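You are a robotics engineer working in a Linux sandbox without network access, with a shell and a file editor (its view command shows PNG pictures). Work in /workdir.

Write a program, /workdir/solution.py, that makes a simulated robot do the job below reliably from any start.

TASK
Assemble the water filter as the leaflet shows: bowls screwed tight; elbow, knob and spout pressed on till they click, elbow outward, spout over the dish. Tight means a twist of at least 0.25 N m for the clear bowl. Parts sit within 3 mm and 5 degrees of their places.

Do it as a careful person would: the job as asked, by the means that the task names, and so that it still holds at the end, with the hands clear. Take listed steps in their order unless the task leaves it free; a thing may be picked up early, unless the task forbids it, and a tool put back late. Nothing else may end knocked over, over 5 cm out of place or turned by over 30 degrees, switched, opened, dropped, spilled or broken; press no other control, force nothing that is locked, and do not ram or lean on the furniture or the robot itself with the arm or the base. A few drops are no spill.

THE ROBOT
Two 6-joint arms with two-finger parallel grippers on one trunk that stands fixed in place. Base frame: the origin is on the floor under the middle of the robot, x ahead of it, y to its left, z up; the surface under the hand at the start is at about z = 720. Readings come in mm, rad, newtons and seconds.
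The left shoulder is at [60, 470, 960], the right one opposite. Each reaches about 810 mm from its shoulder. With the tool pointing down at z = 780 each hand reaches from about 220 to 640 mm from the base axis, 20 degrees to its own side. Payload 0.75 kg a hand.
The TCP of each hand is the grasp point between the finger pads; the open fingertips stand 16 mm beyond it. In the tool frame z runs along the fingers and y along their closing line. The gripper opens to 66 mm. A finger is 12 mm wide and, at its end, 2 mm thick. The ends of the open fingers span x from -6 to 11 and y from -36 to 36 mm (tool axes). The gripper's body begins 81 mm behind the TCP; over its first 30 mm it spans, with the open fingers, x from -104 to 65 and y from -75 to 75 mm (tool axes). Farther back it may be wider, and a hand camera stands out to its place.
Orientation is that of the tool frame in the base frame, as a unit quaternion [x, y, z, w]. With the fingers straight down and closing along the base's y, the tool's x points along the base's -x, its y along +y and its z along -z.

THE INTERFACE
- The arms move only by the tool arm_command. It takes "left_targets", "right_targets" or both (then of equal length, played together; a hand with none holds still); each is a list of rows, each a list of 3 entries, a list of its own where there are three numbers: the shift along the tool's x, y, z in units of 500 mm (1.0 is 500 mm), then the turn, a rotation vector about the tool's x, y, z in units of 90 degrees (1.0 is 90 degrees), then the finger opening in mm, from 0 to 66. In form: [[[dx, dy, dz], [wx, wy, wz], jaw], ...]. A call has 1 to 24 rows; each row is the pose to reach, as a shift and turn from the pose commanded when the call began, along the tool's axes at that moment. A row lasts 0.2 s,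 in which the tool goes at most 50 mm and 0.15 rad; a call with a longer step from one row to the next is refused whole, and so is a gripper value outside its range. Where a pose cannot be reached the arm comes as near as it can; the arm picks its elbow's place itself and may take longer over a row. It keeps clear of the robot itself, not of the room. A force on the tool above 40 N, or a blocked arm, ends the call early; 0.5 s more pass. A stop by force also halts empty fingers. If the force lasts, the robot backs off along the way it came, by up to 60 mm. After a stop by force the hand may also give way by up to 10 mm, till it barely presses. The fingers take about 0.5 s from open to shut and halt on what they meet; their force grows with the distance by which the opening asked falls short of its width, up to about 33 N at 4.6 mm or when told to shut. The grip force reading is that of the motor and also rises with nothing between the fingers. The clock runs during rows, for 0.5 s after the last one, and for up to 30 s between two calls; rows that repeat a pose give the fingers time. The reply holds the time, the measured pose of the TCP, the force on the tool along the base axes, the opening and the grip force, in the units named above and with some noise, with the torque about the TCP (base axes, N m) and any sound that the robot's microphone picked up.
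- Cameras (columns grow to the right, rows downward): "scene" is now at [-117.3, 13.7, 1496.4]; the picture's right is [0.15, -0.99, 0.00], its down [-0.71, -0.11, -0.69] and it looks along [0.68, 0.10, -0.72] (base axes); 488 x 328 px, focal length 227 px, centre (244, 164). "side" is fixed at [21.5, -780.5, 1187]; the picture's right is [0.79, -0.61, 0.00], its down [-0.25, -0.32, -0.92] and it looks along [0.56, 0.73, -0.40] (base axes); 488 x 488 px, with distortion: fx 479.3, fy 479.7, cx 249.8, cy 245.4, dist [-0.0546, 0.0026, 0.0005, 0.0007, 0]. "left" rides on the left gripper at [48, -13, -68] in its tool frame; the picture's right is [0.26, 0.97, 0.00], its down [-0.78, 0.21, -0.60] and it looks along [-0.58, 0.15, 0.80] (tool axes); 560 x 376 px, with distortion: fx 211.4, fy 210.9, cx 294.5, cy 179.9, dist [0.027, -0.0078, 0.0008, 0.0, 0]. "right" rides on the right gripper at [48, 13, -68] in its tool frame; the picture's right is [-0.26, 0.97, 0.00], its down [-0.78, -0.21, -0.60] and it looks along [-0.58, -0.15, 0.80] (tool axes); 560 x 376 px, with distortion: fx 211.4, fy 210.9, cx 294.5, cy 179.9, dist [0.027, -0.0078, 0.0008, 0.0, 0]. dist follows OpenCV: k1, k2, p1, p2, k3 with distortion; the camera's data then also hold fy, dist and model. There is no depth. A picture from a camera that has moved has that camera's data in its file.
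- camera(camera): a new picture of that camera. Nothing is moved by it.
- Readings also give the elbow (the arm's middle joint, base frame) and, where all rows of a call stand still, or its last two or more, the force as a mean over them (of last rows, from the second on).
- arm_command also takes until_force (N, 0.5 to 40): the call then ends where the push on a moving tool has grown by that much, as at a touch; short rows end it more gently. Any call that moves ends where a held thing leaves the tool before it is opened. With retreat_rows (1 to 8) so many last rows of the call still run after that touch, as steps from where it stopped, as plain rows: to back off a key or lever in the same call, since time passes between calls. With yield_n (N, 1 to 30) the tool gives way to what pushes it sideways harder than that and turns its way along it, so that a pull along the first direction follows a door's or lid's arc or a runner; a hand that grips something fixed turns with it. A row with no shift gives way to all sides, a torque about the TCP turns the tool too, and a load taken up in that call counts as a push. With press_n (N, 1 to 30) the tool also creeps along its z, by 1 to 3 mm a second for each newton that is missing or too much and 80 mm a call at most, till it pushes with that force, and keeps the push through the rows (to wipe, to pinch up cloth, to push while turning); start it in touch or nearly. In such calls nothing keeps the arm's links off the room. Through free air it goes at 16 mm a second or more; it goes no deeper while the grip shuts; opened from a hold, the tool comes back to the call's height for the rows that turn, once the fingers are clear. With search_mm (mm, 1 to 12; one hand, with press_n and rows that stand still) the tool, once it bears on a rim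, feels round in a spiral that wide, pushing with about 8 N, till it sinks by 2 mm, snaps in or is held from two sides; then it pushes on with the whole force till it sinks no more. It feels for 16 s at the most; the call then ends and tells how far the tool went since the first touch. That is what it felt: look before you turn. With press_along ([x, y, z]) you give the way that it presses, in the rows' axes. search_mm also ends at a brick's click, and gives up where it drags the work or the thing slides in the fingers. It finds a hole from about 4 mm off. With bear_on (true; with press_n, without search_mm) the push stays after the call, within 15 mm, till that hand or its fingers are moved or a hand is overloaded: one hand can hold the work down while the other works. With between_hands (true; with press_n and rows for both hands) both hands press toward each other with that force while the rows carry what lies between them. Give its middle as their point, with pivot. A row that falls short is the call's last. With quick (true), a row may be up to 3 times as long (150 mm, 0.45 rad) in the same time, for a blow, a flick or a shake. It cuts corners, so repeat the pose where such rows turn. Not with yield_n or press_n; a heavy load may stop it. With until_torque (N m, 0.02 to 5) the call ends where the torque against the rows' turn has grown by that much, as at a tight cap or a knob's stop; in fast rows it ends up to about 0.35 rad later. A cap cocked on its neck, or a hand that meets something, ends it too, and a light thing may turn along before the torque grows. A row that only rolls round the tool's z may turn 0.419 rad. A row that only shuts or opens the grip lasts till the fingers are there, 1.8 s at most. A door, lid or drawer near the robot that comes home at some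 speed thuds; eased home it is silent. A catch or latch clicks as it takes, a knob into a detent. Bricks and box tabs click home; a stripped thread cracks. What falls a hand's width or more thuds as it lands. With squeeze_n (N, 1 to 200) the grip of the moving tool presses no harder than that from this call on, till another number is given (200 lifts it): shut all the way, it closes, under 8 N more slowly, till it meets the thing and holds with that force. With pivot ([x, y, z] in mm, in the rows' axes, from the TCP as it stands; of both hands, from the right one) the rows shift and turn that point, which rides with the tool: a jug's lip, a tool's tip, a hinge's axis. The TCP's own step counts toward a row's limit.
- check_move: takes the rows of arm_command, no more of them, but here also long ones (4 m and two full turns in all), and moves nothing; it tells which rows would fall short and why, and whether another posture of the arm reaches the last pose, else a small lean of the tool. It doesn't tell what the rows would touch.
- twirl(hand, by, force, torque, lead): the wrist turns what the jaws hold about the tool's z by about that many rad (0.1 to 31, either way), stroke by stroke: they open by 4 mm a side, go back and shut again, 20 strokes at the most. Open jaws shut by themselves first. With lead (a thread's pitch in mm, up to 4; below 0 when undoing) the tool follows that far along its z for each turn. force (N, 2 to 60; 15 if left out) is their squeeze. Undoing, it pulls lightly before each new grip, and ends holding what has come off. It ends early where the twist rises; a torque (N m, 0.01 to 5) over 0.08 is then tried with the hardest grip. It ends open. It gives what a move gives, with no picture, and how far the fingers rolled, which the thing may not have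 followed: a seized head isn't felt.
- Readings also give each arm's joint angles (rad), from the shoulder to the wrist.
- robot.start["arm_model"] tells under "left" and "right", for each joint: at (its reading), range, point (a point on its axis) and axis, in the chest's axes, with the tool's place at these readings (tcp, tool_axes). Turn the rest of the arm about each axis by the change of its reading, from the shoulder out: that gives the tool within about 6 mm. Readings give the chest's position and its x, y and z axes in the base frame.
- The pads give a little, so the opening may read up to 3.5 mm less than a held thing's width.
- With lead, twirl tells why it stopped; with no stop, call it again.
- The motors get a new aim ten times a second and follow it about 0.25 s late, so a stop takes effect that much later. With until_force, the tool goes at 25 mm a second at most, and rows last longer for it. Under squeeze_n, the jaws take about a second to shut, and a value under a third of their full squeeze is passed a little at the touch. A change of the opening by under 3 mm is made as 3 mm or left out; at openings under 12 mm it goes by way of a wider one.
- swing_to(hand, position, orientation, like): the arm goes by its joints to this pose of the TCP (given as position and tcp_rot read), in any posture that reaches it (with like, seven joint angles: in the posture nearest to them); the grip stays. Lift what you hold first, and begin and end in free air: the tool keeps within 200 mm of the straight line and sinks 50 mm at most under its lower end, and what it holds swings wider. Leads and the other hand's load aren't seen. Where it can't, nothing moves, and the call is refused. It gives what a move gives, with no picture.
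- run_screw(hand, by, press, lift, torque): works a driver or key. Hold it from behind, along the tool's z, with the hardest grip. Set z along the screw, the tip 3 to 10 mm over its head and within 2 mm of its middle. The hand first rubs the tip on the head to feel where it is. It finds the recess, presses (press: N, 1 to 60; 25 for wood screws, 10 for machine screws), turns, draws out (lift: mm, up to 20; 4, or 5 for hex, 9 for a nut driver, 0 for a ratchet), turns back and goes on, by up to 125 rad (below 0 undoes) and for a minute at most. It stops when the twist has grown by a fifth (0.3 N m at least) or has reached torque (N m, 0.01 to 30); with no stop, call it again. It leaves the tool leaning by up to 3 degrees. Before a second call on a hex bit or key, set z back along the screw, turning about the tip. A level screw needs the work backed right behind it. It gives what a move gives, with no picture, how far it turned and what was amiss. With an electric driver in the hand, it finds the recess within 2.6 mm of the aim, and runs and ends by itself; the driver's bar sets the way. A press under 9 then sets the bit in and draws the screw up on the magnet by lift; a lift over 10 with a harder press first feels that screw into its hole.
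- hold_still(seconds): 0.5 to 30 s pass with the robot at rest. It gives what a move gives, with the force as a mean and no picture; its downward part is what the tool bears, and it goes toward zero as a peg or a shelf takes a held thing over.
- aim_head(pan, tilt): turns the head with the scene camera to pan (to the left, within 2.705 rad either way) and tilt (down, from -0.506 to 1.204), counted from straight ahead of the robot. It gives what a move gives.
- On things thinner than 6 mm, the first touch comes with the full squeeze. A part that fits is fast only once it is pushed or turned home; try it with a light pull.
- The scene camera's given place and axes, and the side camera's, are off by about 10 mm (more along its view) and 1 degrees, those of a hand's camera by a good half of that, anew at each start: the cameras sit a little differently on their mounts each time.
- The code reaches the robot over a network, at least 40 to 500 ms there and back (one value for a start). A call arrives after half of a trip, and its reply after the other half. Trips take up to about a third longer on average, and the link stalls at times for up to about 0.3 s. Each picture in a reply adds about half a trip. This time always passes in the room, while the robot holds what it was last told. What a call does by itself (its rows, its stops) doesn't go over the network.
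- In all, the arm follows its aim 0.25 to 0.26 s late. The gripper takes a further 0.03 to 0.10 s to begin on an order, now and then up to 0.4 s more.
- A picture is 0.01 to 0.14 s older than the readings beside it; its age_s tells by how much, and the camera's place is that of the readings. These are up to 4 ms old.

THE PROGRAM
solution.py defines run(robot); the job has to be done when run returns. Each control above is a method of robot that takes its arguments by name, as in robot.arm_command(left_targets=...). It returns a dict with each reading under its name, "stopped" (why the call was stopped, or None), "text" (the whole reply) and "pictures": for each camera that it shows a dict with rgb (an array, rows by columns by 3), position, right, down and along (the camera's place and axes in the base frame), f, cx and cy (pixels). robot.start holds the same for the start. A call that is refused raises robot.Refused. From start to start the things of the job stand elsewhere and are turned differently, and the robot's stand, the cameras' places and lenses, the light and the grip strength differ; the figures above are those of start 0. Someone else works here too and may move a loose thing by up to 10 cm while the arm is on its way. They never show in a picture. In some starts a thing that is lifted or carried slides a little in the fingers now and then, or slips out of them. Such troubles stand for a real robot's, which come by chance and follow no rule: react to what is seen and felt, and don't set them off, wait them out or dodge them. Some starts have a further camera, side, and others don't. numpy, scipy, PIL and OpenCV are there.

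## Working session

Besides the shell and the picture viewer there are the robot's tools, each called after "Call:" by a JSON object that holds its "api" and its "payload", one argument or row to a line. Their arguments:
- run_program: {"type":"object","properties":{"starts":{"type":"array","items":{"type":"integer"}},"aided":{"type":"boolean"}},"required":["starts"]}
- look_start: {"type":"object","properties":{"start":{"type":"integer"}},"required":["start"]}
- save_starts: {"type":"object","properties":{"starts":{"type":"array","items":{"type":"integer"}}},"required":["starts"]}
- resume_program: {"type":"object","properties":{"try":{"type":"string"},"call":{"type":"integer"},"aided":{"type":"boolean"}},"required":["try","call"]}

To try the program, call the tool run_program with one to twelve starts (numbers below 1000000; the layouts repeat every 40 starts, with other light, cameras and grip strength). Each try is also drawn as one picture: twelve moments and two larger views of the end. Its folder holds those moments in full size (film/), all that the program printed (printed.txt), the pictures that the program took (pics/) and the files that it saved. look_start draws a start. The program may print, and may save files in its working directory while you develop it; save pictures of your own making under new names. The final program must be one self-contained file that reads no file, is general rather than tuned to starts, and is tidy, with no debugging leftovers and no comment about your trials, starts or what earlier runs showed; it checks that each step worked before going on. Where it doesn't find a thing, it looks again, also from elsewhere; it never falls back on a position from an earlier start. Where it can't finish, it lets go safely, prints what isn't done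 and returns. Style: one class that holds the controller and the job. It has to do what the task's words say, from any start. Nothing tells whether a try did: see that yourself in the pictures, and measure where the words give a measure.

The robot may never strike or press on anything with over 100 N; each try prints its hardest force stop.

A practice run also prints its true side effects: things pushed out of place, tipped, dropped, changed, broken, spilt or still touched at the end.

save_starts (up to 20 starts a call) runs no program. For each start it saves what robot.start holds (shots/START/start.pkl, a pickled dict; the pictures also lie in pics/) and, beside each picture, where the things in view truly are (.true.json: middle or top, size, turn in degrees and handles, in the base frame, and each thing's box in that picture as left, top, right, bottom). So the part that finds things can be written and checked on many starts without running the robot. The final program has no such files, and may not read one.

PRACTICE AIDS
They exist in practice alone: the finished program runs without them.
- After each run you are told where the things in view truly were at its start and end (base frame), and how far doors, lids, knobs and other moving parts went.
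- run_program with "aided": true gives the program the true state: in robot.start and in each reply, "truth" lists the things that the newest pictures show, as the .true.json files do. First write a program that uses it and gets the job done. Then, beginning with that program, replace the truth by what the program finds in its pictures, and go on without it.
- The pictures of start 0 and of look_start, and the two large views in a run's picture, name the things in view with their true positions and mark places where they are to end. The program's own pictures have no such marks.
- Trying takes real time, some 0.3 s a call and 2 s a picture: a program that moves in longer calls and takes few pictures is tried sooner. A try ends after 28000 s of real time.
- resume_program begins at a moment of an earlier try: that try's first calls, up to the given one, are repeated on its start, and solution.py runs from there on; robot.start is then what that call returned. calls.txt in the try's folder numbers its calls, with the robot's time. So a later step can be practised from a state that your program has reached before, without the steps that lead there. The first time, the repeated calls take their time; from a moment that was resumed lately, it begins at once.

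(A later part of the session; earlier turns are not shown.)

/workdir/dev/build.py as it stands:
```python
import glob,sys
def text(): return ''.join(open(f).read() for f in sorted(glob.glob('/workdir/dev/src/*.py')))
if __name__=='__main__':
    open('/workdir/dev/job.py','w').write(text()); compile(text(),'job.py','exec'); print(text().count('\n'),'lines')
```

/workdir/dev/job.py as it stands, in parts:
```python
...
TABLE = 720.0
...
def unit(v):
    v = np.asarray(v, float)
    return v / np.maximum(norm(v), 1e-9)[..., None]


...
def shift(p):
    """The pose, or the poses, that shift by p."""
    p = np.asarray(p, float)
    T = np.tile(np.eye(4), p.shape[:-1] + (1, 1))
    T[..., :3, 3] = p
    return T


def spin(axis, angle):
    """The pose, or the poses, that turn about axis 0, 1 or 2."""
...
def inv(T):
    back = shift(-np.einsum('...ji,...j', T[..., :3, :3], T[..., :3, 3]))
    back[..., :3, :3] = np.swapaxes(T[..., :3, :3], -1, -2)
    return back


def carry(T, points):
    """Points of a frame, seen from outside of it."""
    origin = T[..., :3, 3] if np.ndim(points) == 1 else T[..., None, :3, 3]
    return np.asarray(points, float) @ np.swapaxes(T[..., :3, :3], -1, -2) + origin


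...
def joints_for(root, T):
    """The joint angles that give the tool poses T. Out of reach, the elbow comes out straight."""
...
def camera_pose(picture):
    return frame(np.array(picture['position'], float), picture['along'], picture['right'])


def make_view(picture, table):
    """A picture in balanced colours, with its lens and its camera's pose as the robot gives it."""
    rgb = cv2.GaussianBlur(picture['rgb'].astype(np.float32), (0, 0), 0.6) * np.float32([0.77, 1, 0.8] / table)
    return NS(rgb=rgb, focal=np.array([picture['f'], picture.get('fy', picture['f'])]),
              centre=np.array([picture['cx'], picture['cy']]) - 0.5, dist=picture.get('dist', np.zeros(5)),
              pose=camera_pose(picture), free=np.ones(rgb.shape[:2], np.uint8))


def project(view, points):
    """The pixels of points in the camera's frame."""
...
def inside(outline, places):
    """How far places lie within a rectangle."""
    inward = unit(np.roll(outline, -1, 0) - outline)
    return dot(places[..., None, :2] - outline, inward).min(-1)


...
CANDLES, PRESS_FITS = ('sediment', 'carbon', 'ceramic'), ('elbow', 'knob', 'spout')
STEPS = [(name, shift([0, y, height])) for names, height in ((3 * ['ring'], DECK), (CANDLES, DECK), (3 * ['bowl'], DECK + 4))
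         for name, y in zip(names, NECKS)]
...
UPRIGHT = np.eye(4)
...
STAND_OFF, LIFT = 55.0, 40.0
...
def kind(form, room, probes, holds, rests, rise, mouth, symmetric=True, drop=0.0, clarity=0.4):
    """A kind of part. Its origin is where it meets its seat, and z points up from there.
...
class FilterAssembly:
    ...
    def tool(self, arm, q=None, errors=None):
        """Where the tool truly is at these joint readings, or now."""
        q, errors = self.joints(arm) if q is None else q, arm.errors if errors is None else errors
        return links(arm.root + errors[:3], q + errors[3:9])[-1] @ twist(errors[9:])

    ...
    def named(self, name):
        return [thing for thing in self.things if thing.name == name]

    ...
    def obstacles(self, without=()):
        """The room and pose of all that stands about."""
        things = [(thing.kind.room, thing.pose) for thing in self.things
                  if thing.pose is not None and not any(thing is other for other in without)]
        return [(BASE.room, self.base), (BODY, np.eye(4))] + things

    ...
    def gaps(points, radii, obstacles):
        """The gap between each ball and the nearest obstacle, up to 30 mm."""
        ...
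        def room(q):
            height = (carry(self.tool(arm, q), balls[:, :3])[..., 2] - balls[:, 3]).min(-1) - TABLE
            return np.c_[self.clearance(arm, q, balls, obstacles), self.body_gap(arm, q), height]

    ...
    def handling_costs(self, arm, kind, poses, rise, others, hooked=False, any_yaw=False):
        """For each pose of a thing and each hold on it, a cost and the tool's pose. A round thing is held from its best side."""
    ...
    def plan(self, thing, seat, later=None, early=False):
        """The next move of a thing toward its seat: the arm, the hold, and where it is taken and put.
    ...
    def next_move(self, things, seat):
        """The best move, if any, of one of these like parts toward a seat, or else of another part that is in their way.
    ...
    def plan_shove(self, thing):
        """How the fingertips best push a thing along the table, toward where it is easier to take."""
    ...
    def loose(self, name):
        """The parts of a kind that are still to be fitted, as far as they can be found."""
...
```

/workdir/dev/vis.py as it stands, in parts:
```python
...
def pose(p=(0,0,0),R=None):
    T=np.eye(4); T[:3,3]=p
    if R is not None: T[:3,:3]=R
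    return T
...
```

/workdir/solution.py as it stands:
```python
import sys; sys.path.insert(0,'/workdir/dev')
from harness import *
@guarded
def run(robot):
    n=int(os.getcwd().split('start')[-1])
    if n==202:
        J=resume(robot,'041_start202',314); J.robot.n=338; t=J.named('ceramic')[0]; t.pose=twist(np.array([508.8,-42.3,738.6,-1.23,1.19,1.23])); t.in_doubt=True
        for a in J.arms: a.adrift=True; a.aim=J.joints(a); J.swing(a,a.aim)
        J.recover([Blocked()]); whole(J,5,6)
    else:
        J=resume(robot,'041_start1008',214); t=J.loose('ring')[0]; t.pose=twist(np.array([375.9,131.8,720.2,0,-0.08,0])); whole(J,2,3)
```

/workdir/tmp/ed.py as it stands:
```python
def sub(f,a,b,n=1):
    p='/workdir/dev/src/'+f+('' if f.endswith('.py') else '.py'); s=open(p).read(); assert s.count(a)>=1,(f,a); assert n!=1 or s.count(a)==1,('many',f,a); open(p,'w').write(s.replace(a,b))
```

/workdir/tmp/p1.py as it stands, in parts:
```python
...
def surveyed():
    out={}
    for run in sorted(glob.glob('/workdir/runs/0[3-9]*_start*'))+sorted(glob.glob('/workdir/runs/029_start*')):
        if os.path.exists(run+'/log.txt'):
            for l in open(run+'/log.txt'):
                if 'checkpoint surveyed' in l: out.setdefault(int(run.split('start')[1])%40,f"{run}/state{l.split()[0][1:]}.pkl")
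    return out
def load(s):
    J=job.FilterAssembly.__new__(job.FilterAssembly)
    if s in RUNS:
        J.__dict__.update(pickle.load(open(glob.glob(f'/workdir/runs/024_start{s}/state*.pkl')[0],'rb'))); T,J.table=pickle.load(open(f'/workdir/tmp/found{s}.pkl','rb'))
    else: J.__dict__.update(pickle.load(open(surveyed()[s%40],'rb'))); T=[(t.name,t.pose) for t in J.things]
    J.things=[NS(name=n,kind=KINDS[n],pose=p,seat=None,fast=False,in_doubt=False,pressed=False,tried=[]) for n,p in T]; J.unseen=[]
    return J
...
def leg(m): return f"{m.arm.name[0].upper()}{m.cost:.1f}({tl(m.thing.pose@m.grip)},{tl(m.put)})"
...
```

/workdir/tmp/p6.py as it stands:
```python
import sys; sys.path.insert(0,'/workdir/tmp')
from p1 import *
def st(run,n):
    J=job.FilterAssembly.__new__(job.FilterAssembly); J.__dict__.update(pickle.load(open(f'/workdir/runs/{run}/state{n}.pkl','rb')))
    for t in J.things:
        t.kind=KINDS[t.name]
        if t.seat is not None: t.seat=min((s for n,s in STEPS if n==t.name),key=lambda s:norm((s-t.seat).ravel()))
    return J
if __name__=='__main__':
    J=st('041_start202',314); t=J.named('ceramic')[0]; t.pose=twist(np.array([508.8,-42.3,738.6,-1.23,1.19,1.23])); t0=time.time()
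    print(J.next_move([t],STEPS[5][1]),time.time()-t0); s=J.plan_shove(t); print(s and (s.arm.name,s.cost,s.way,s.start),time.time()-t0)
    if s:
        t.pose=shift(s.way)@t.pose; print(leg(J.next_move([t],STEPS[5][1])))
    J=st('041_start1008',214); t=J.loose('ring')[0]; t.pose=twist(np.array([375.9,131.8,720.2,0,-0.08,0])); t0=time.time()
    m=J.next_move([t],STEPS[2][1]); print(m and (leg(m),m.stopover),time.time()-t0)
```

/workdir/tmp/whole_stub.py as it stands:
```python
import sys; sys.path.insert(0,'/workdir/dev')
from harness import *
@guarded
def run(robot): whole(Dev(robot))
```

View /workdir/tmp/s.png

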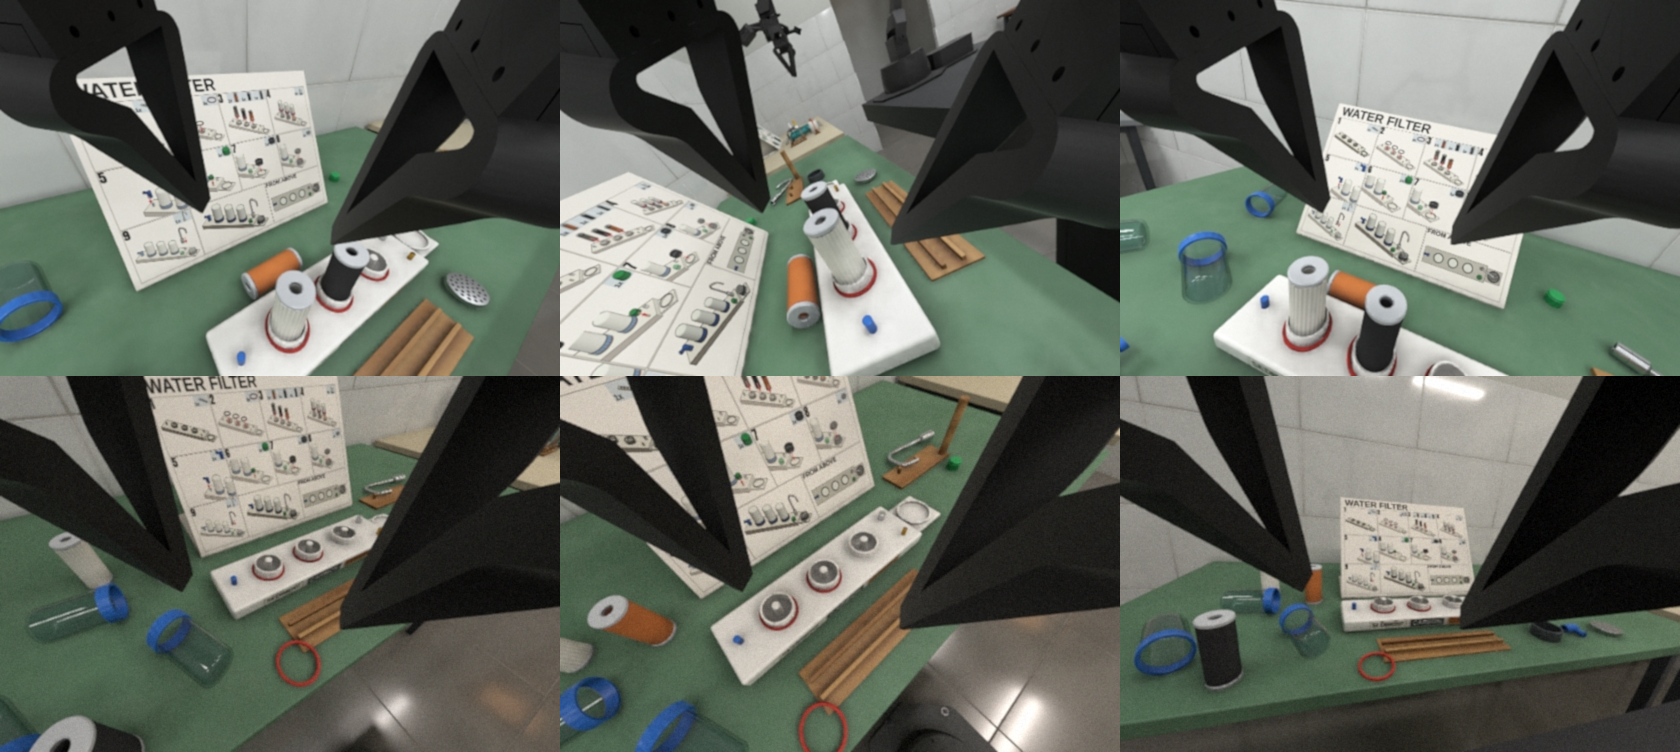

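```bash
cd /workdir && cat > tmp/c4.py <<'EOF'
import sys,glob,json; sys.path.insert(0,'/workdir/tmp')
from p6 import *
J=st('041_start202',314)
P=sorted(glob.glob('/workdir/runs/042_start202/pics/*.png'),key=lambda p:int(os.path.basename(p).split('_')[0]))
out=[]
for p in P[-42:]:
    c=json.load(open(p[:-3]+'json')); im=cv2.imread(p); c['rgb']=im[...,::-1]; arm=J.arms['right' in p]
    V=make_view(c,J.tables[arm.name]); q=joints_for(arm.root,V.pose@inv(arm.given_mount)); V.pose=J.tool(arm,q)@arm.mount
    x,y=project(V,carry(inv(V.pose),np.array([503,-58,740.]))).astype(int)
    if not(20<x<540 and 20<y<356): continue
    im=np.pad(im,((50,50),(50,50),(0,0)))[y:y+100,x:x+100]
    im=cv2.resize(im,None,fx=2.7,fy=2.7,interpolation=cv2.INTER_CUBIC)[::-1,::-1].copy(); cv2.putText(im,str(np.round(c['position'][:2])),(3,14),0,.45,(0,255,255)); out.append((c['position'][1],im))
out.sort(key=lambda o:o[0]); ims=[o[1] for o in out[:5]+out[-5:]]
cv2.imwrite('/workdir/tmp/s.png',np.vstack([np.hstack(ims[:5]),np.hstack(ims[5:])]))
EOF
python3 tmp/c4.py
```

```text
(no output)
```

View /workdir/tmp/s.png

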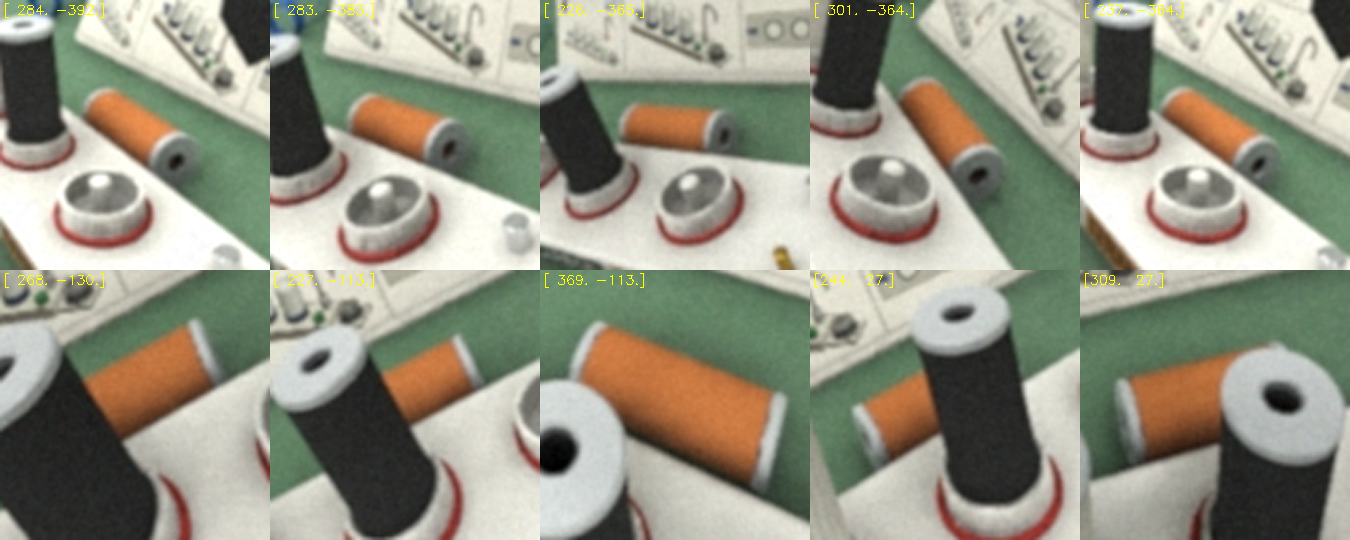

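```bash
cd /workdir/tmp && cat > e10f.py <<'EOF'
from ed import sub
sub('c_models','''UPRIGHT = np.eye(4)
''','''UPRIGHT = np.eye(4)
END_FOR_END = shift(94.5 * Z) @ spin(0, np.pi)  # A candle's ends are alike.
''')
sub('f_plan','''        name, moves = things[0].name, [self.plan(thing, seat) for thing in things]
''','''        name, first = things[0].name, things[0]
        if name in CANDLES and first.pose[2, 2] < 0.5:
            cost, first.pose = self.plan(first, seat).cost, first.pose @ END_FOR_END
            if self.plan(first, seat).cost > cost:
                first.pose = first.pose @ END_FOR_END
        moves = [self.plan(thing, seat) for thing in things]
''')
sub('f_plan','''        take = np.min([self.handling_costs(arm, kind, shift(2 * Z) @ ends, LIFT, others)[0].min(1) for arm in self.arms], 0)
''','''        ways_up = [UPRIGHT] + [END_FOR_END] * (thing.name in CANDLES and thing.pose[2, 2] < 0.5)
        take = np.min([self.handling_costs(arm, kind, shift(2 * Z) @ ends @ way_up, LIFT, others)[0].min(1)
                       for arm, way_up in product(self.arms, ways_up)], 0)
''')
sub('f_plan',"(40, 80, 120, 160))","(40, 80, 120, 160, 200))")
EOF
python3 e10f.py && cd .. && python3 dev/build.py && cat > tmp/p8.py <<'EOF'
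import sys; sys.path.insert(0,'/workdir/tmp')
from p6 import *
from multiprocessing import Pool
S=surveyed()
def trial(a):
    s,k,seed=a; rng=np.random.default_rng(seed); J=load(s+1000*40); t0=time.time()
    for name,seat in STEPS[:k]:
        t=[t for t in J.named(name) if t.seat is None][0]; t.seat=seat; t.pose=J.base@seat
    name,seat=STEPS[k]; things=J.loose(name); t=things[0]; a0=carry(t.pose,t.kind.middle); b0=(J.base@seat)[:3,3]
    for o in things[1:]: o.seat=0*seat; o.pose=None
    for _ in range(500):
        p=a0+rng.uniform(0.2,1)*(b0-a0)+rng.normal(0,60,3); p[2]=TABLE
        rest=t.kind.rests[0 if name in('ring','knob','dish','grid','spout') else 1]
        T=shift(p)@spin(2,rng.uniform(0,6.3))@shift(-carry(rest,t.kind.middle)*[1,1,0])@rest
        B=t.kind.room.balls; P=carry(T,B[:,:3])
        if inside(J.table,P).min()>10 and J.gaps(P+30*Z,B[:,3],[(r,shift(30*Z)@q) for r,q in J.obstacles([t])]).min()>2: break
    t.pose=T; out=f'{s} {name} {(carry(inv(J.base),p))[:2].round()} '
    for i in range(5):
        m=J.next_move([t],seat)
        if m: return (i==0,out+leg(m)+f' {time.time()-t0:.0f}s')
        sh=J.plan_shove(t)
        if not sh: break
        out+=f'shove{sh.arm.name[0]}{sh.way[:2].round()} '; t.pose=shift(sh.way-8*unit(sh.way))@t.pose
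    return (False,out+'FAIL')
if __name__=='__main__':
    rng=np.random.default_rng(int(sys.argv[1])); L=sorted(S)
    jobs=[(int(rng.choice(L)),int(rng.choice([2,4,5,6,7,8,8,9,10,11,12,13])),int(rng.integers(1e6))) for _ in range(int(sys.argv[2]))]
    R=list(Pool(2).imap(trial,jobs)); print(sum(r[0] for r in R),'of',len(R),'direct')
    for r in R:
        if not r[0]: print(r[1])
EOF
timeout 560 python3 tmp/p8.py 0 110
```

```text
1918 lines
103 of 110 direct
2 ring [ 88. 143.] FAIL
33 elbow [ 95. -13.] FAIL
21 elbow [ 73. -33.] FAIL
21 ring [121.  24.] FAIL
9 ring [116. -41.] FAIL
14 ring [136. -61.] FAIL
9 elbow [104. 101.] FAIL
```

Call:
{"api": "resume_program", "payload": {
  "try": "041_start202",
  "call": 338,
  "aided": true
}}

```text
start 202: the program ran to its end; ended at 630 s after 59 calls; force stops 0; side effects: none; picture: runs/044_start202/film.png
truly, at the start (base frame, mm): red seal ring middle [316.0, 31.0, 734.0], turned -93.0 degrees; sediment candle middle [530.0, -62.0, 767.0], turned -148.0 degrees; red seal ring middle [314.0, -60.0, 734.0], turned -90.0 degrees; carbon candle middle [304.0, 406.0, 767.0], turned -122.0 degrees; red seal ring middle [314.0, -147.0, 734.0], turned -90.0 degrees; ceramic candle middle [551.0, 84.0, 767.0], turned 8.0 degrees; drip dish middle [440.0, -420.0, 732.0], turned 25.0 degrees; drip grid middle [319.0, -253.0, 727.0], turned -66.0 degrees; clear bowl middle [437.0, 223.0, 748.0], turned -122.0 degrees; clear bowl middle [647.0, 314.0, 748.0], turned 17.0 degrees; clear bowl middle [406.0, 397.0, 748.0], turned -37.0 degrees; blue inlet elbow middle [588.0, -284.0, 729.0], turned 14.0 degrees; green knob middle [664.0, -325.0, 730.0], turned -92.0 degrees; chrome spout middle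 [584.0, -469.0, 730.0], turned -33.0 degrees; filter base middle [425.0, -98.0, 746.0], turned -90.0 degrees
truly, at the end (base frame, mm): red seal ring middle [424.0, 36.0, 750.0], turned 34.0 degrees; sediment candle middle [424.0, 37.0, 795.0], turned -138.0 degrees; red seal ring middle [424.0, -138.0, 750.0], turned -54.0 degrees; carbon candle middle [425.0, -51.0, 795.0], turned 53.0 degrees; red seal ring middle [424.0, -49.0, 750.0], turned -63.0 degrees; ceramic candle middle [503.0, 3.0, 739.0], turned -178.0 degrees; drip dish middle [440.0, -420.0, 732.0], turned 25.0 degrees; drip grid middle [319.0, -253.0, 727.0], turned -66.0 degrees; clear bowl middle [437.0, 223.0, 748.0], turned -122.0 degrees; clear bowl middle [647.0, 314.0, 748.0], turned 17.0 degrees; clear bowl middle [406.0, 397.0, 748.0], turned -37.0 degrees; blue inlet elbow middle [318.0, 194.0, 737.0], turned 179.0 degrees; green knob middle [664.0, -325.0, 730.0], turned -92.0 degrees; chrome spout middle [584.0, -469.0, 730.0], turned -33.0 degrees; filter base middle [425.0, -97.0, 746.0], turned -90.0 degrees; leaflet middle [690.0, -17.0, 853.0], turned -89.0 degrees
calls 397 real 76s cpu 10s sim 629.6 mem 162
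EXC TypeError("can't multiply sequence by non-int of type 'numpy.bool'") plan_shove:1393 < shove:1608 < fit_part:1870 < persist:1840 < whole:95 < run:9
```

```bash
cd /workdir/tmp && python3 - <<'EOF'
from ed import sub
sub('f_plan','''        ways_up = [UPRIGHT] + [END_FOR_END] * (thing.name in CANDLES and thing.pose[2, 2] < 0.5)
''','''        ways_up = [UPRIGHT, END_FOR_END] if thing.name in CANDLES and thing.pose[2, 2] < 0.5 else [UPRIGHT]
''')
EOF
cd .. && python3 dev/build.py
```

```text
1918 lines
```

Call:
{"api": "resume_program", "payload": {
  "try": "041_start202",
  "call": 338,
  "aided": true
}}

```text
start 202: the program ran to its end; ended at 770 s after 122 calls; force stops 0; side effects: none; picture: runs/045_start202/film.png
truly, at the start (base frame, mm): red seal ring middle [316.0, 31.0, 734.0], turned -93.0 degrees; sediment candle middle [530.0, -62.0, 767.0], turned -148.0 degrees; red seal ring middle [314.0, -60.0, 734.0], turned -90.0 degrees; carbon candle middle [304.0, 406.0, 767.0], turned -122.0 degrees; red seal ring middle [314.0, -147.0, 734.0], turned -90.0 degrees; ceramic candle middle [551.0, 84.0, 767.0], turned 8.0 degrees; drip dish middle [440.0, -420.0, 732.0], turned 25.0 degrees; drip grid middle [319.0, -253.0, 727.0], turned -66.0 degrees; clear bowl middle [437.0, 223.0, 748.0], turned -122.0 degrees; clear bowl middle [647.0, 314.0, 748.0], turned 17.0 degrees; clear bowl middle [406.0, 397.0, 748.0], turned -37.0 degrees; blue inlet elbow middle [588.0, -284.0, 729.0], turned 14.0 degrees; green knob middle [664.0, -325.0, 730.0], turned -92.0 degrees; chrome spout middle [584.0, -469.0, 730.0], turned -33.0 degrees; filter base middle [425.0, -98.0, 746.0], turned -90.0 degrees
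truly, at the end (base frame, mm): red seal ring middle [424.0, 36.0, 750.0], turned 34.0 degrees; sediment candle middle [424.0, 37.0, 795.0], turned -138.0 degrees; red seal ring middle [424.0, -138.0, 750.0], turned -54.0 degrees; carbon candle middle [424.0, -51.0, 795.0], turned 55.0 degrees; red seal ring middle [424.0, -49.0, 750.0], turned -63.0 degrees; ceramic candle middle [425.0, -137.0, 795.0], turned -21.0 degrees; drip dish middle [440.0, -420.0, 732.0], turned 25.0 degrees; drip grid middle [319.0, -253.0, 727.0], turned -66.0 degrees; clear bowl middle [437.0, 223.0, 748.0], turned -122.0 degrees; clear bowl middle [647.0, 314.0, 748.0], turned 17.0 degrees; clear bowl middle [406.0, 397.0, 748.0], turned -37.0 degrees; blue inlet elbow middle [318.0, 194.0, 737.0], turned 179.0 degrees; green knob middle [664.0, -325.0, 730.0], turned -92.0 degrees; chrome spout middle [584.0, -469.0, 730.0], turned -33.0 degrees
calls 454 real 200s cpu 23s sim 755.9 mem 172
```

```bash
cd /workdir; cp tmp/whole_stub.py solution.py
```

```text
(no output)
```

Call:
{"api": "run_program", "payload": {
  "starts": [210,211,212,213,214,215,216,217,218,219],
  "aided": true
}}

```text
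start 210: the program ran to its end; ended at 2019 s after 1059 calls; force stops 0; side effects: none; picture: runs/046_start210/film.png
truly, at the start (base frame, mm): red seal ring middle [314.0, 77.0, 734.0], turned -90.0 degrees; sediment candle middle [402.0, 434.0, 767.0], turned -51.0 degrees; red seal ring middle [314.0, -10.0, 734.0], turned -90.0 degrees; carbon candle middle [314.0, 343.0, 767.0], turned -172.0 degrees; red seal ring middle [314.0, -97.0, 734.0], turned -90.0 degrees; ceramic candle middle [395.0, 293.0, 767.0], turned 77.0 degrees; drip dish middle [367.0, -398.0, 732.0], turned 13.0 degrees; drip grid middle [315.0, -302.0, 727.0], turned -68.0 degrees; clear bowl middle [502.0, 451.0, 748.0], turned -139.0 degrees; clear bowl middle [664.0, 248.0, 748.0], turned 90.0 degrees; clear bowl middle [538.0, -21.0, 748.0], turned 23.0 degrees; blue inlet elbow middle [596.0, -374.0, 729.0], turned 81.0 degrees; green knob middle [424.0, -472.0, 730.0], turned -109.0 degrees; chrome spout middle [520.0, -414.0, 806.0], turned -90.0 degrees; filter base middle [425.0, -48.0, 746.0], turned -90.0 degrees
truly, at the end (base frame, mm): red seal ring middle [431.0, 91.0, 750.0], turned -178.0 degrees; sediment candle middle [430.0, 90.0, 795.0], turned -96.0 degrees; red seal ring middle [430.0, -83.0, 750.0], turned -43.0 degrees; carbon candle middle [431.0, 3.0, 795.0], turned 32.0 degrees; red seal ring middle [431.0, 3.0, 750.0], turned -30.0 degrees; ceramic candle middle [430.0, -83.0, 795.0], turned 0.0 degrees; drip dish middle [432.0, -227.0, 743.0], turned 43.0 degrees; drip grid middle [431.0, -228.0, 756.0], turned -56.0 degrees; clear bowl middle [430.0, 90.0, 801.0], turned 71.0 degrees; clear bowl middle [430.0, 3.0, 801.0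], turned -170.0 degrees; clear bowl middle [431.0, -84.0, 801.0], turned 91.0 degrees; blue inlet elbow middle [430.0, 163.0, 765.0], turned -90.0 degrees; green knob middle [403.0, -157.0, 759.0], turned -44.0 degrees; chrome spout middle [447.0, -191.0, 827.0], turned -87.0 degrees
Mishap: the load has slipped out of the fingers.
Mishap: the spout is not where it was.
Mishap: the spout does not go into its seat.
calls 1055 real 2794s cpu 106s sim 2006.4 mem 337

start 211: the program ran to its end; ended at 1559 s after 878 calls; force stops 0; side effects: none; picture: runs/046_start211/film.png
truly, at the start (base frame, mm): red seal ring middle [361.0, 35.0, 734.0], turned -90.0 degrees; sediment candle middle [407.0, 380.0, 767.0], turned -99.0 degrees; red seal ring middle [364.0, -59.0, 734.0], turned -92.0 degrees; carbon candle middle [391.0, 293.0, 767.0], turned 98.0 degrees; red seal ring middle [364.0, -147.0, 734.0], turned -90.0 degrees; ceramic candle middle [309.0, 144.0, 767.0], turned 161.0 degrees; drip dish middle [380.0, -330.0, 732.0], turned 176.0 degrees; drip grid middle [463.0, -385.0, 727.0], turned -159.0 degrees; clear bowl middle [457.0, 195.0, 748.0], turned 149.0 degrees; clear bowl middle [569.0, 376.0, 748.0], turned -9.0 degrees; clear bowl middle [621.0, 122.0, 748.0], turned 79.0 degrees; blue inlet elbow middle [630.0, -159.0, 729.0], turned -172.0 degrees; green knob middle [597.0, -283.0, 730.0], turned -65.0 degrees; chrome spout middle [572.0, -485.0, 733.0], turned -171.0 degrees; filter base middle [475.0, -98.0, 746.0], turned -90.0 degrees
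truly, at the end (base frame, mm): red seal ring middle [468.0, -141.0, 750.0], turned -46.0 degrees; sediment candle middle [469.0, 34.0, 795.0], turned -22.0 degrees; red seal ring middle [469.0, 34.0, 750.0], turned -143.0 degrees; carbon candle middle [468.0, -54.0, 795.0], turned -86.0 degrees; red seal ring middle [468.0, -53.0, 750.0], turned -69.0 degrees; ceramic candle middle [468.0, -140.0, 795.0], turned -176.0 degrees; drip dish middle [467.0, -284.0, 743.0], turned -163.0 degrees; drip grid middle [468.0, -284.0, 756.0], turned -120.0 degrees; clear bowl middle [469.0, 34.0, 801.0], turned 101.0 degrees; clear bowl middle [468.0, -140.0, 801.0], turned 145.0 degrees; clear bowl middle [468.0, -53.0, 801.0], turned -172.0 degrees; blue inlet elbow middle [469.0, 107.0, 765.0], turned -91.0 degrees; green knob middle [439.0, -213.0, 759.0], turned 36.0 degrees; chrome spout middle [481.0, -247.0, 827.0], turned -91.0 degrees
Mishap: the bowl is not where it was.
calls 874 real 2225s cpu 89s sim 1547.0 mem 291

start 212: the program ran to its end; ended at 1470 s after 865 calls; force stops 0; side effects: none; picture: runs/046_start212/film.png
truly, at the start (base frame, mm): red seal ring middle [314.0, 77.0, 734.0], turned -90.0 degrees; sediment candle middle [712.0, 183.0, 767.0], turned 48.0 degrees; red seal ring middle [316.0, -12.0, 734.0], turned -87.0 degrees; carbon candle middle [295.0, 240.0, 767.0], turned -64.0 degrees; red seal ring middle [314.0, -97.0, 734.0], turned -90.0 degrees; ceramic candle middle [273.0, 389.0, 767.0], turned -40.0 degrees; drip dish middle [625.0, -417.0, 732.0], turned 41.0 degrees; drip grid middle [316.0, -265.0, 727.0], turned -118.0 degrees; clear bowl middle [416.0, 263.0, 748.0], turned 90.0 degrees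; clear bowl middle [472.0, 399.0, 748.0], turned -40.0 degrees; clear bowl middle [517.0, 267.0, 748.0], turned -166.0 degrees; blue inlet elbow middle [402.0, -372.0, 729.0], turned -49.0 degrees; green knob middle [536.0, 13.0, 730.0], turned -168.0 degrees; chrome spout middle [502.0, -356.0, 730.0], turned -140.0 degrees; filter base middle [425.0, -48.0, 746.0], turned -90.0 degrees
truly, at the end (base frame, mm): red seal ring middle [417.0, 88.0, 750.0], turned 54.0 degrees; sediment candle middle [417.0, 88.0, 795.0], turned 131.0 degrees; red seal ring middle [420.0, 1.0, 750.0], turned -22.0 degrees; carbon candle middle [419.0, 1.0, 795.0], turned 161.0 degrees; red seal ring middle [421.0, -86.0, 750.0], turned -19.0 degrees; ceramic candle middle [421.0, -86.0, 795.0], turned -166.0 degrees; drip dish middle [424.0, -229.0, 743.0], turned 51.0 degrees; drip grid middle [425.0, -229.0, 756.0], turned -92.0 degrees; clear bowl middle [417.0, 88.0, 801.0], turned 56.0 degrees; clear bowl middle [421.0, -86.0, 801.0], turned 163.0 degrees; clear bowl middle [419.0, 1.0, 801.0], turned -166.0 degrees; blue inlet elbow middle [415.0, 161.0, 765.0], turned -89.0 degrees; green knob middle [395.0, -159.0, 759.0], turned 113.0 degrees; chrome spout middle [438.0, -192.0, 827.0], turned -88.0 degrees
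Mishap: the load has slipped out of the fingers.
calls 861 real 1968s cpu 70s sim 1457.8 mem 293

start 213: the program ran to its end; ended at 1638 s after 937 calls; force stops 0; side effects: none; picture: runs/046_start213/film.png
truly, at the start (base frame, mm): red seal ring middle [311.0, 122.0, 734.0], turned -87.0 degrees; sediment candle middle [506.0, 316.0, 767.0], turned 17.0 degrees; red seal ring middle [314.0, 40.0, 734.0], turned -90.0 degrees; carbon candle middle [332.0, 357.0, 767.0], turned -40.0 degrees; red seal ring middle [316.0, -36.0, 734.0], turned -92.0 degrees; ceramic candle middle [586.0, 304.0, 767.0], turned 84.0 degrees; drip dish middle [339.0, -411.0, 732.0], turned 97.0 degrees; drip grid middle [298.0, -246.0, 727.0], turned 164.0 degrees; clear bowl middle [317.0, 218.0, 748.0], turned -122.0 degrees; clear bowl middle [436.0, 454.0, 748.0], turned -47.0 degrees; clear bowl middle [533.0, 46.0, 748.0], turned -106.0 degrees; blue inlet elbow middle [480.0, -327.0, 729.0], turned -135.0 degrees; green knob middle [278.0, -167.0, 730.0], turned 160.0 degrees; chrome spout middle [653.0, -401.0, 730.0], turned -31.0 degrees; filter base middle [425.0, 2.0, 746.0], turned -90.0 degrees; leaflet middle [693.0, 10.0, 853.0], turned -89.0 degrees
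truly, at the end (base frame, mm): red seal ring middle [417.0, 44.0, 750.0], turned -45.0 degrees; sediment candle middle [420.0, 132.0, 795.0], turned -15.0 degrees; red seal ring middle [420.0, 131.0, 750.0], turned 58.0 degrees; carbon candle middle [417.0, 45.0, 795.0], turned -11.0 degrees; red seal ring middle [414.0, -41.0, 750.0], turned -66.0 degrees; ceramic candle middle [414.0, -42.0, 795.0], turned 37.0 degrees; drip dish middle [409.0, -186.0, 743.0], turned 107.0 degrees; drip grid middle [409.0, -187.0, 756.0], turned -157.0 degrees; clear bowl middle [417.0, 45.0, 801.0], turned 82.0 degrees; clear bowl middle [414.0, -42.0, 801.0], turned -171.0 degrees; clear bowl middle [420.0, 132.0, 801.0], turned 24.0 degrees; blue inlet elbow middle [422.0, 205.0, 765.0], turned -92.0 degrees; green knob middle [384.0, -114.0, 759.0], turned 152.0 degrees; chrome spout middle [425.0, -149.0, 827.0], turned -92.0 degrees
Mishap: the ceramic does not go into its seat.
Mishap: the bowl is not where it was.
calls 933 real 2280s cpu 80s sim 1625.3 mem 295

start 214: the program ran to its end; ended at 2678 s after 1574 calls; force stops 0; side effects: none; picture: runs/046_start214/film.png
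truly, at the start (base frame, mm): red seal ring middle [314.0, 127.0, 734.0], turned -90.0 degrees; sediment candle middle [677.0, 259.0, 767.0], turned 35.0 degrees; red seal ring middle [314.0, 40.0, 734.0], turned -90.0 degrees; carbon candle middle [402.0, 321.0, 767.0], turned -92.0 degrees; red seal ring middle [314.0, -47.0, 734.0], turned -90.0 degrees; ceramic candle middle [567.0, 395.0, 767.0], turned 2.0 degrees; drip dish middle [567.0, -448.0, 732.0], turned 151.0 degrees; drip grid middle [309.0, -235.0, 727.0], turned -93.0 degrees; clear bowl middle [350.0, 424.0, 748.0], turned 37.0 degrees; clear bowl middle [300.0, 230.0, 748.0], turned 132.0 degrees; clear bowl middle [542.0, 182.0, 748.0], turned 76.0 degrees; blue inlet elbow middle [274.0, -314.0, 729.0], turned 177.0 degrees; green knob middle [289.0, -133.0, 730.0], turned -147.0 degrees; chrome spout middle [338.0, -372.0, 730.0], turned 85.0 degrees; filter base middle [425.0, 2.0, 746.0], turned -90.0 degrees; leaflet middle [701.0, -35.0, 853.0], turned -90.0 degrees
truly, at the end (base frame, mm): red seal ring middle [409.0, 61.0, 750.0], turned -149.0 degrees; sediment candle middle [409.0, 149.0, 795.0], turned 81.0 degrees; red seal ring middle [409.0, 149.0, 750.0], turned -136.0 degrees; carbon candle middle [409.0, 62.0, 795.0], turned -156.0 degrees; red seal ring middle [411.0, -26.0, 750.0], turned 151.0 degrees; ceramic candle middle [411.0, -25.0, 795.0], turned -96.0 degrees; drip dish middle [567.0, -448.0, 732.0], turned 151.0 degrees; drip grid middle [309.0, -235.0, 727.0], turned -93.0 degrees; clear bowl middle [410.0, 62.0, 801.0], turned 176.0 degrees; clear bowl middle [410.0, -25.0, 801.0], turned 161.0 degrees; clear bowl middle [409.0, 149.0, 801.0], turned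 40.0 degrees; blue inlet elbow middle [419.0, 232.0, 765.0], turned -88.0 degrees; green knob middle [289.0, -133.0, 730.0], turned -147.0 degrees; chrome spout middle [338.0, -372.0, 730.0], turned 85.0 degrees
Mishap: the elbow is nowhere to be seen.
Mishap: the elbow is nowhere to be seen.
Mishap: the elbow is nowhere to be seen.
Mishap: the elbow is nowhere to be seen.
Mishap: the elbow is nowhere to be seen.
Mishap: the elbow is nowhere to be seen.
GAVE UP the elbow is nowhere to be seen
calls 1570 real 2913s cpu 85s sim 2671.1 mem 296

start 215: the program ran to its end; ended at 1688 s after 924 calls; force stops 0; side effects: none; picture: runs/046_start215/film.png
truly, at the start (base frame, mm): red seal ring middle [314.0, 84.0, 734.0], turned -89.0 degrees; sediment candle middle [307.0, 388.0, 767.0], turned -66.0 degrees; red seal ring middle [314.0, -10.0, 734.0], turned -90.0 degrees; carbon candle middle [312.0, 244.0, 767.0], turned -179.0 degrees; red seal ring middle [314.0, -97.0, 734.0], turned -90.0 degrees; ceramic candle middle [375.0, 254.0, 767.0], turned 1.0 degrees; drip dish middle [296.0, -184.0, 732.0], turned -114.0 degrees; drip grid middle [304.0, -284.0, 727.0], turned -90.0 degrees; clear bowl middle [520.0, 403.0, 748.0], turned -10.0 degrees; clear bowl middle [681.0, 235.0, 748.0], turned 23.0 degrees; clear bowl middle [492.0, 277.0, 748.0], turned -125.0 degrees; blue inlet elbow middle [408.0, -312.0, 729.0], turned 173.0 degrees; green knob middle [710.0, -379.0, 730.0], turned -151.0 degrees; chrome spout middle [525.0, -435.0, 735.0], turned -25.0 degrees; filter base middle [425.0, -48.0, 746.0], turned -90.0 degrees; leaflet middle [594.0, -61.0, 853.0], turned -92.0 degrees
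truly, at the end (base frame, mm): red seal ring middle [414.0, 89.0, 750.0], turned -122.0 degrees; sediment candle middle [413.0, 88.0, 795.0], turned -34.0 degrees; red seal ring middle [414.0, 1.0, 750.0], turned 140.0 degrees; carbon candle middle [413.0, 2.0, 795.0], turned 54.0 degrees; red seal ring middle [413.0, -86.0, 750.0], turned 149.0 degrees; ceramic candle middle [414.0, -86.0, 795.0], turned -82.0 degrees; drip dish middle [415.0, -230.0, 743.0], turned -135.0 degrees; drip grid middle [415.0, -230.0, 756.0], turned -60.0 degrees; clear bowl middle [413.0, 1.0, 801.0], turned 174.0 degrees; clear bowl middle [414.0, -86.0, 801.0], turned -114.0 degrees; clear bowl middle [413.0, 88.0, 801.0], turned 57.0 degrees; blue inlet elbow middle [413.0, 162.0, 765.0], turned -91.0 degrees; green knob middle [387.0, -159.0, 759.0], turned -57.0 degrees; chrome spout middle [428.0, -192.0, 827.0], turned -90.0 degrees
Mishap: the bowl is not where it was.
Mishap: the load has slipped out of the fingers.
calls 920 real 2174s cpu 95s sim 1674.8 mem 337

start 216: the program ran to its end; ended at 1468 s after 817 calls; force stops 0; side effects: none; picture: runs/046_start216/film.png
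truly, at the start (base frame, mm): red seal ring middle [313.0, 165.0, 734.0], turned -86.0 degrees; sediment candle middle [371.0, 345.0, 767.0], turned 82.0 degrees; red seal ring middle [314.0, 90.0, 734.0], turned -90.0 degrees; carbon candle middle [338.0, 423.0, 767.0], turned -39.0 degrees; red seal ring middle [316.0, 2.0, 734.0], turned -92.0 degrees; ceramic candle middle [628.0, 373.0, 767.0], turned 56.0 degrees; drip dish middle [443.0, -340.0, 732.0], turned 6.0 degrees; drip grid middle [358.0, -239.0, 727.0], turned -93.0 degrees; clear bowl middle [519.0, 350.0, 748.0], turned 146.0 degrees; clear bowl middle [317.0, 266.0, 748.0], turned 125.0 degrees; clear bowl middle [461.0, 547.0, 748.0], turned -130.0 degrees; blue inlet elbow middle [269.0, -311.0, 729.0], turned 53.0 degrees; green knob middle [333.0, -164.0, 730.0], turned -155.0 degrees; chrome spout middle [587.0, -295.0, 733.0], turned -112.0 degrees; filter base middle [425.0, 52.0, 746.0], turned -90.0 degrees; leaflet middle [709.0, 77.0, 853.0], turned -85.0 degrees
truly, at the end (base frame, mm): red seal ring middle [401.0, 23.0, 750.0], turned 92.0 degrees; sediment candle middle [400.0, 198.0, 795.0], turned 81.0 degrees; red seal ring middle [400.0, 198.0, 750.0], turned -135.0 degrees; carbon candle middle [401.0, 111.0, 795.0], turned -79.0 degrees; red seal ring middle [401.0, 112.0, 750.0], turned -144.0 degrees; ceramic candle middle [401.0, 24.0, 795.0], turned 9.0 degrees; drip dish middle [401.0, -119.0, 743.0], turned -85.0 degrees; drip grid middle [402.0, -119.0, 756.0], turned -64.0 degrees; clear bowl middle [400.0, 111.0, 801.0], turned 55.0 degrees; clear bowl middle [401.0, 24.0, 801.0], turned 144.0 degrees; clear bowl middle [400.0, 198.0, 801.0], turned 55.0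 degrees; blue inlet elbow middle [400.0, 272.0, 765.0], turned -91.0 degrees; green knob middle [373.0, -49.0, 759.0], turned -157.0 degrees; chrome spout middle [414.0, -82.0, 827.0], turned -92.0 degrees
Mishap: the load has slipped out of the fingers.
calls 813 real 2058s cpu 57s sim 1454.3 mem 295

start 217: the program ran to its end; ended at 1601 s after 830 calls; force stops 0; side effects: none; picture: runs/046_start217/film.png
truly, at the start (base frame, mm): red seal ring middle [314.0, 127.0, 734.0], turned -90.0 degrees; sediment candle middle [548.0, 239.0, 767.0], turned -178.0 degrees; red seal ring middle [315.0, 43.0, 734.0], turned -89.0 degrees; carbon candle middle [530.0, 402.0, 767.0], turned -149.0 degrees; red seal ring middle [314.0, -47.0, 734.0], turned -90.0 degrees; ceramic candle middle [316.0, 236.0, 767.0], turned 74.0 degrees; drip dish middle [312.0, -271.0, 732.0], turned -149.0 degrees; drip grid middle [460.0, -320.0, 727.0], turned -173.0 degrees; clear bowl middle [441.0, 362.0, 748.0], turned -103.0 degrees; clear bowl middle [544.0, 116.0, 748.0], turned -73.0 degrees; clear bowl middle [323.0, 396.0, 748.0], turned -123.0 degrees; blue inlet elbow middle [568.0, -23.0, 729.0], turned -6.0 degrees; green knob middle [335.0, -175.0, 730.0], turned -26.0 degrees; chrome spout middle [664.0, -415.0, 730.0], turned 0.0 degrees; filter base middle [425.0, 2.0, 746.0], turned -90.0 degrees
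truly, at the end (base frame, mm): red seal ring middle [416.0, 141.0, 750.0], turned 157.0 degrees; sediment candle middle [415.0, 141.0, 795.0], turned 154.0 degrees; red seal ring middle [415.0, 54.0, 750.0], turned 110.0 degrees; carbon candle middle [415.0, 54.0, 795.0], turned 164.0 degrees; red seal ring middle [415.0, -33.0, 750.0], turned 149.0 degrees; ceramic candle middle [414.0, -33.0, 795.0], turned -41.0 degrees; drip dish middle [413.0, -176.0, 743.0], turned -139.0 degrees; drip grid middle [413.0, -175.0, 756.0], turned -112.0 degrees; clear bowl middle [415.0, 141.0, 801.0], turned 54.0 degrees; clear bowl middle [414.0, -33.0, 801.0], turned -177.0 degrees; clear bowl middle [415.0, 54.0, 801.0], turned -154.0 degrees; blue inlet elbow middle [416.0, 215.0, 765.0], turned -89.0 degrees; green knob middle [385.0, -105.0, 759.0], turned -36.0 degrees; chrome spout middle [427.0, -140.0, 827.0], turned -90.0 degrees
calls 826 real 2198s cpu 94s sim 1589.0 mem 293

start 218: the program ran to its end; ended at 1679 s after 939 calls; force stops 1, the hardest at 40 N; side effects: none; picture: runs/046_start218/film.png
truly, at the start (base frame, mm): red seal ring middle [363.0, -33.0, 734.0], turned -87.0 degrees; sediment candle middle [344.0, 292.0, 767.0], turned 143.0 degrees; red seal ring middle [364.0, -110.0, 734.0], turned -92.0 degrees; carbon candle middle [592.0, 271.0, 767.0], turned -27.0 degrees; red seal ring middle [363.0, -205.0, 734.0], turned -87.0 degrees; ceramic candle middle [308.0, 48.0, 767.0], turned -117.0 degrees; drip dish middle [439.0, -523.0, 732.0], turned -119.0 degrees; drip grid middle [583.0, -200.0, 727.0], turned 75.0 degrees; clear bowl middle [372.0, 180.0, 748.0], turned 137.0 degrees; clear bowl middle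 [666.0, 138.0, 748.0], turned 77.0 degrees; clear bowl middle [528.0, 137.0, 748.0], turned 132.0 degrees; blue inlet elbow middle [608.0, -482.0, 733.0], turned 73.0 degrees; green knob middle [566.0, -25.0, 730.0], turned -22.0 degrees; chrome spout middle [367.0, -334.0, 735.0], turned -97.0 degrees; filter base middle [475.0, -148.0, 746.0], turned -90.0 degrees; leaflet middle [760.0, -218.0, 853.0], turned -82.0 degrees
truly, at the end (base frame, mm): red seal ring middle [460.0, -19.0, 750.0], turned -31.0 degrees; sediment candle middle [461.0, -19.0, 795.0], turned -96.0 degrees; red seal ring middle [452.0, -193.0, 750.0], turned -69.0 degrees; carbon candle middle [457.0, -107.0, 795.0], turned 42.0 degrees; red seal ring middle [458.0, -106.0, 750.0], turned -31.0 degrees; ceramic candle middle [453.0, -193.0, 795.0], turned -133.0 degrees; drip dish middle [445.0, -337.0, 743.0], turned -1.0 degrees; drip grid middle [445.0, -337.0, 756.0], turned 132.0 degrees; clear bowl middle [457.0, -106.0, 801.0], turned 143.0 degrees; clear bowl middle [453.0, -193.0, 801.0], turned -35.0 degrees; clear bowl middle [461.0, -19.0, 801.0], turned 84.0 degrees; blue inlet elbow middle [465.0, 54.0, 765.0], turned -93.0 degrees; green knob middle [421.0, -265.0, 759.0], turned 107.0 degrees; chrome spout middle [461.0, -301.0, 827.0], turned -93.0 degrees
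Mishap: the knob is not where it was.
calls 935 real 2590s cpu 96s sim 1667.5 mem 294

start 219: the program ran to its end; ended at 1816 s after 966 calls; force stops 0; side effects: none; picture: runs/046_start219/film.png
truly, at the start (base frame, mm): red seal ring middle [267.0, 170.0, 734.0], turned -90.0 degrees; sediment candle middle [551.0, 462.0, 767.0], turned -118.0 degrees; red seal ring middle [264.0, 86.0, 734.0], turned -93.0 degrees; carbon candle middle [400.0, 476.0, 767.0], turned 145.0 degrees; red seal ring middle [264.0, 3.0, 734.0], turned -90.0 degrees; ceramic candle middle [316.0, 445.0, 767.0], turned 94.0 degrees; drip dish middle [282.0, -368.0, 732.0], turned 24.0 degrees; drip grid middle [572.0, -275.0, 727.0], turned 63.0 degrees; clear bowl middle [382.0, 365.0, 769.0], turned -63.0 degrees; clear bowl middle [260.0, 271.0, 748.0], turned -175.0 degrees; clear bowl middle [209.0, 418.0, 748.0], turned 88.0 degrees; blue inlet elbow middle [241.0, -284.0, 729.0], turned 155.0 degrees; green knob middle [391.0, -237.0, 730.0], turned -162.0 degrees; chrome spout middle [468.0, -376.0, 730.0], turned -114.0 degrees; leaflet middle [585.0, 175.0, 853.0], turned -77.0 degrees; filter base middle [375.0, 52.0, 746.0], turned -90.0 degrees
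truly, at the end (base frame, mm): red seal ring middle [366.0, 193.0, 750.0], turned -146.0 degrees; sediment candle middle [366.0, 192.0, 795.0], turned 84.0 degrees; red seal ring middle [365.0, 106.0, 750.0], turned -156.0 degrees; carbon candle middle [365.0, 105.0, 795.0], turned 107.0 degrees; red seal ring middle [365.0, 19.0, 750.0], turned -151.0 degrees; ceramic candle middle [364.0, 19.0, 795.0], turned -44.0 degrees; drip dish middle [363.0, -125.0, 743.0], turned 61.0 degrees; drip grid middle [362.0, -125.0, 756.0], turned 94.0 degrees; clear bowl middle [366.0, 193.0, 801.0], turned -100.0 degrees; clear bowl middle [365.0, 106.0, 801.0], turned 160.0 degrees; clear bowl middle [364.0, 19.0, 801.0], turned 160.0 degrees; blue inlet elbow middle [366.0, 266.0, 765.0], turned -92.0 degrees; green knob middle [335.0, -54.0, 759.0], turned -156.0 degrees; chrome spout middle [377.0, -88.0, 827.0], turned -90.0 degrees
Mishap: there is no free way for the arm.
Mishap: the bowl is not where it was.
Mishap: there is no free way for the arm.
Mishap: there is no free way for the arm.
Mishap: the elbow is not where it was.
calls 962 real 2444s cpu 145s sim 1803.0 mem 291
```

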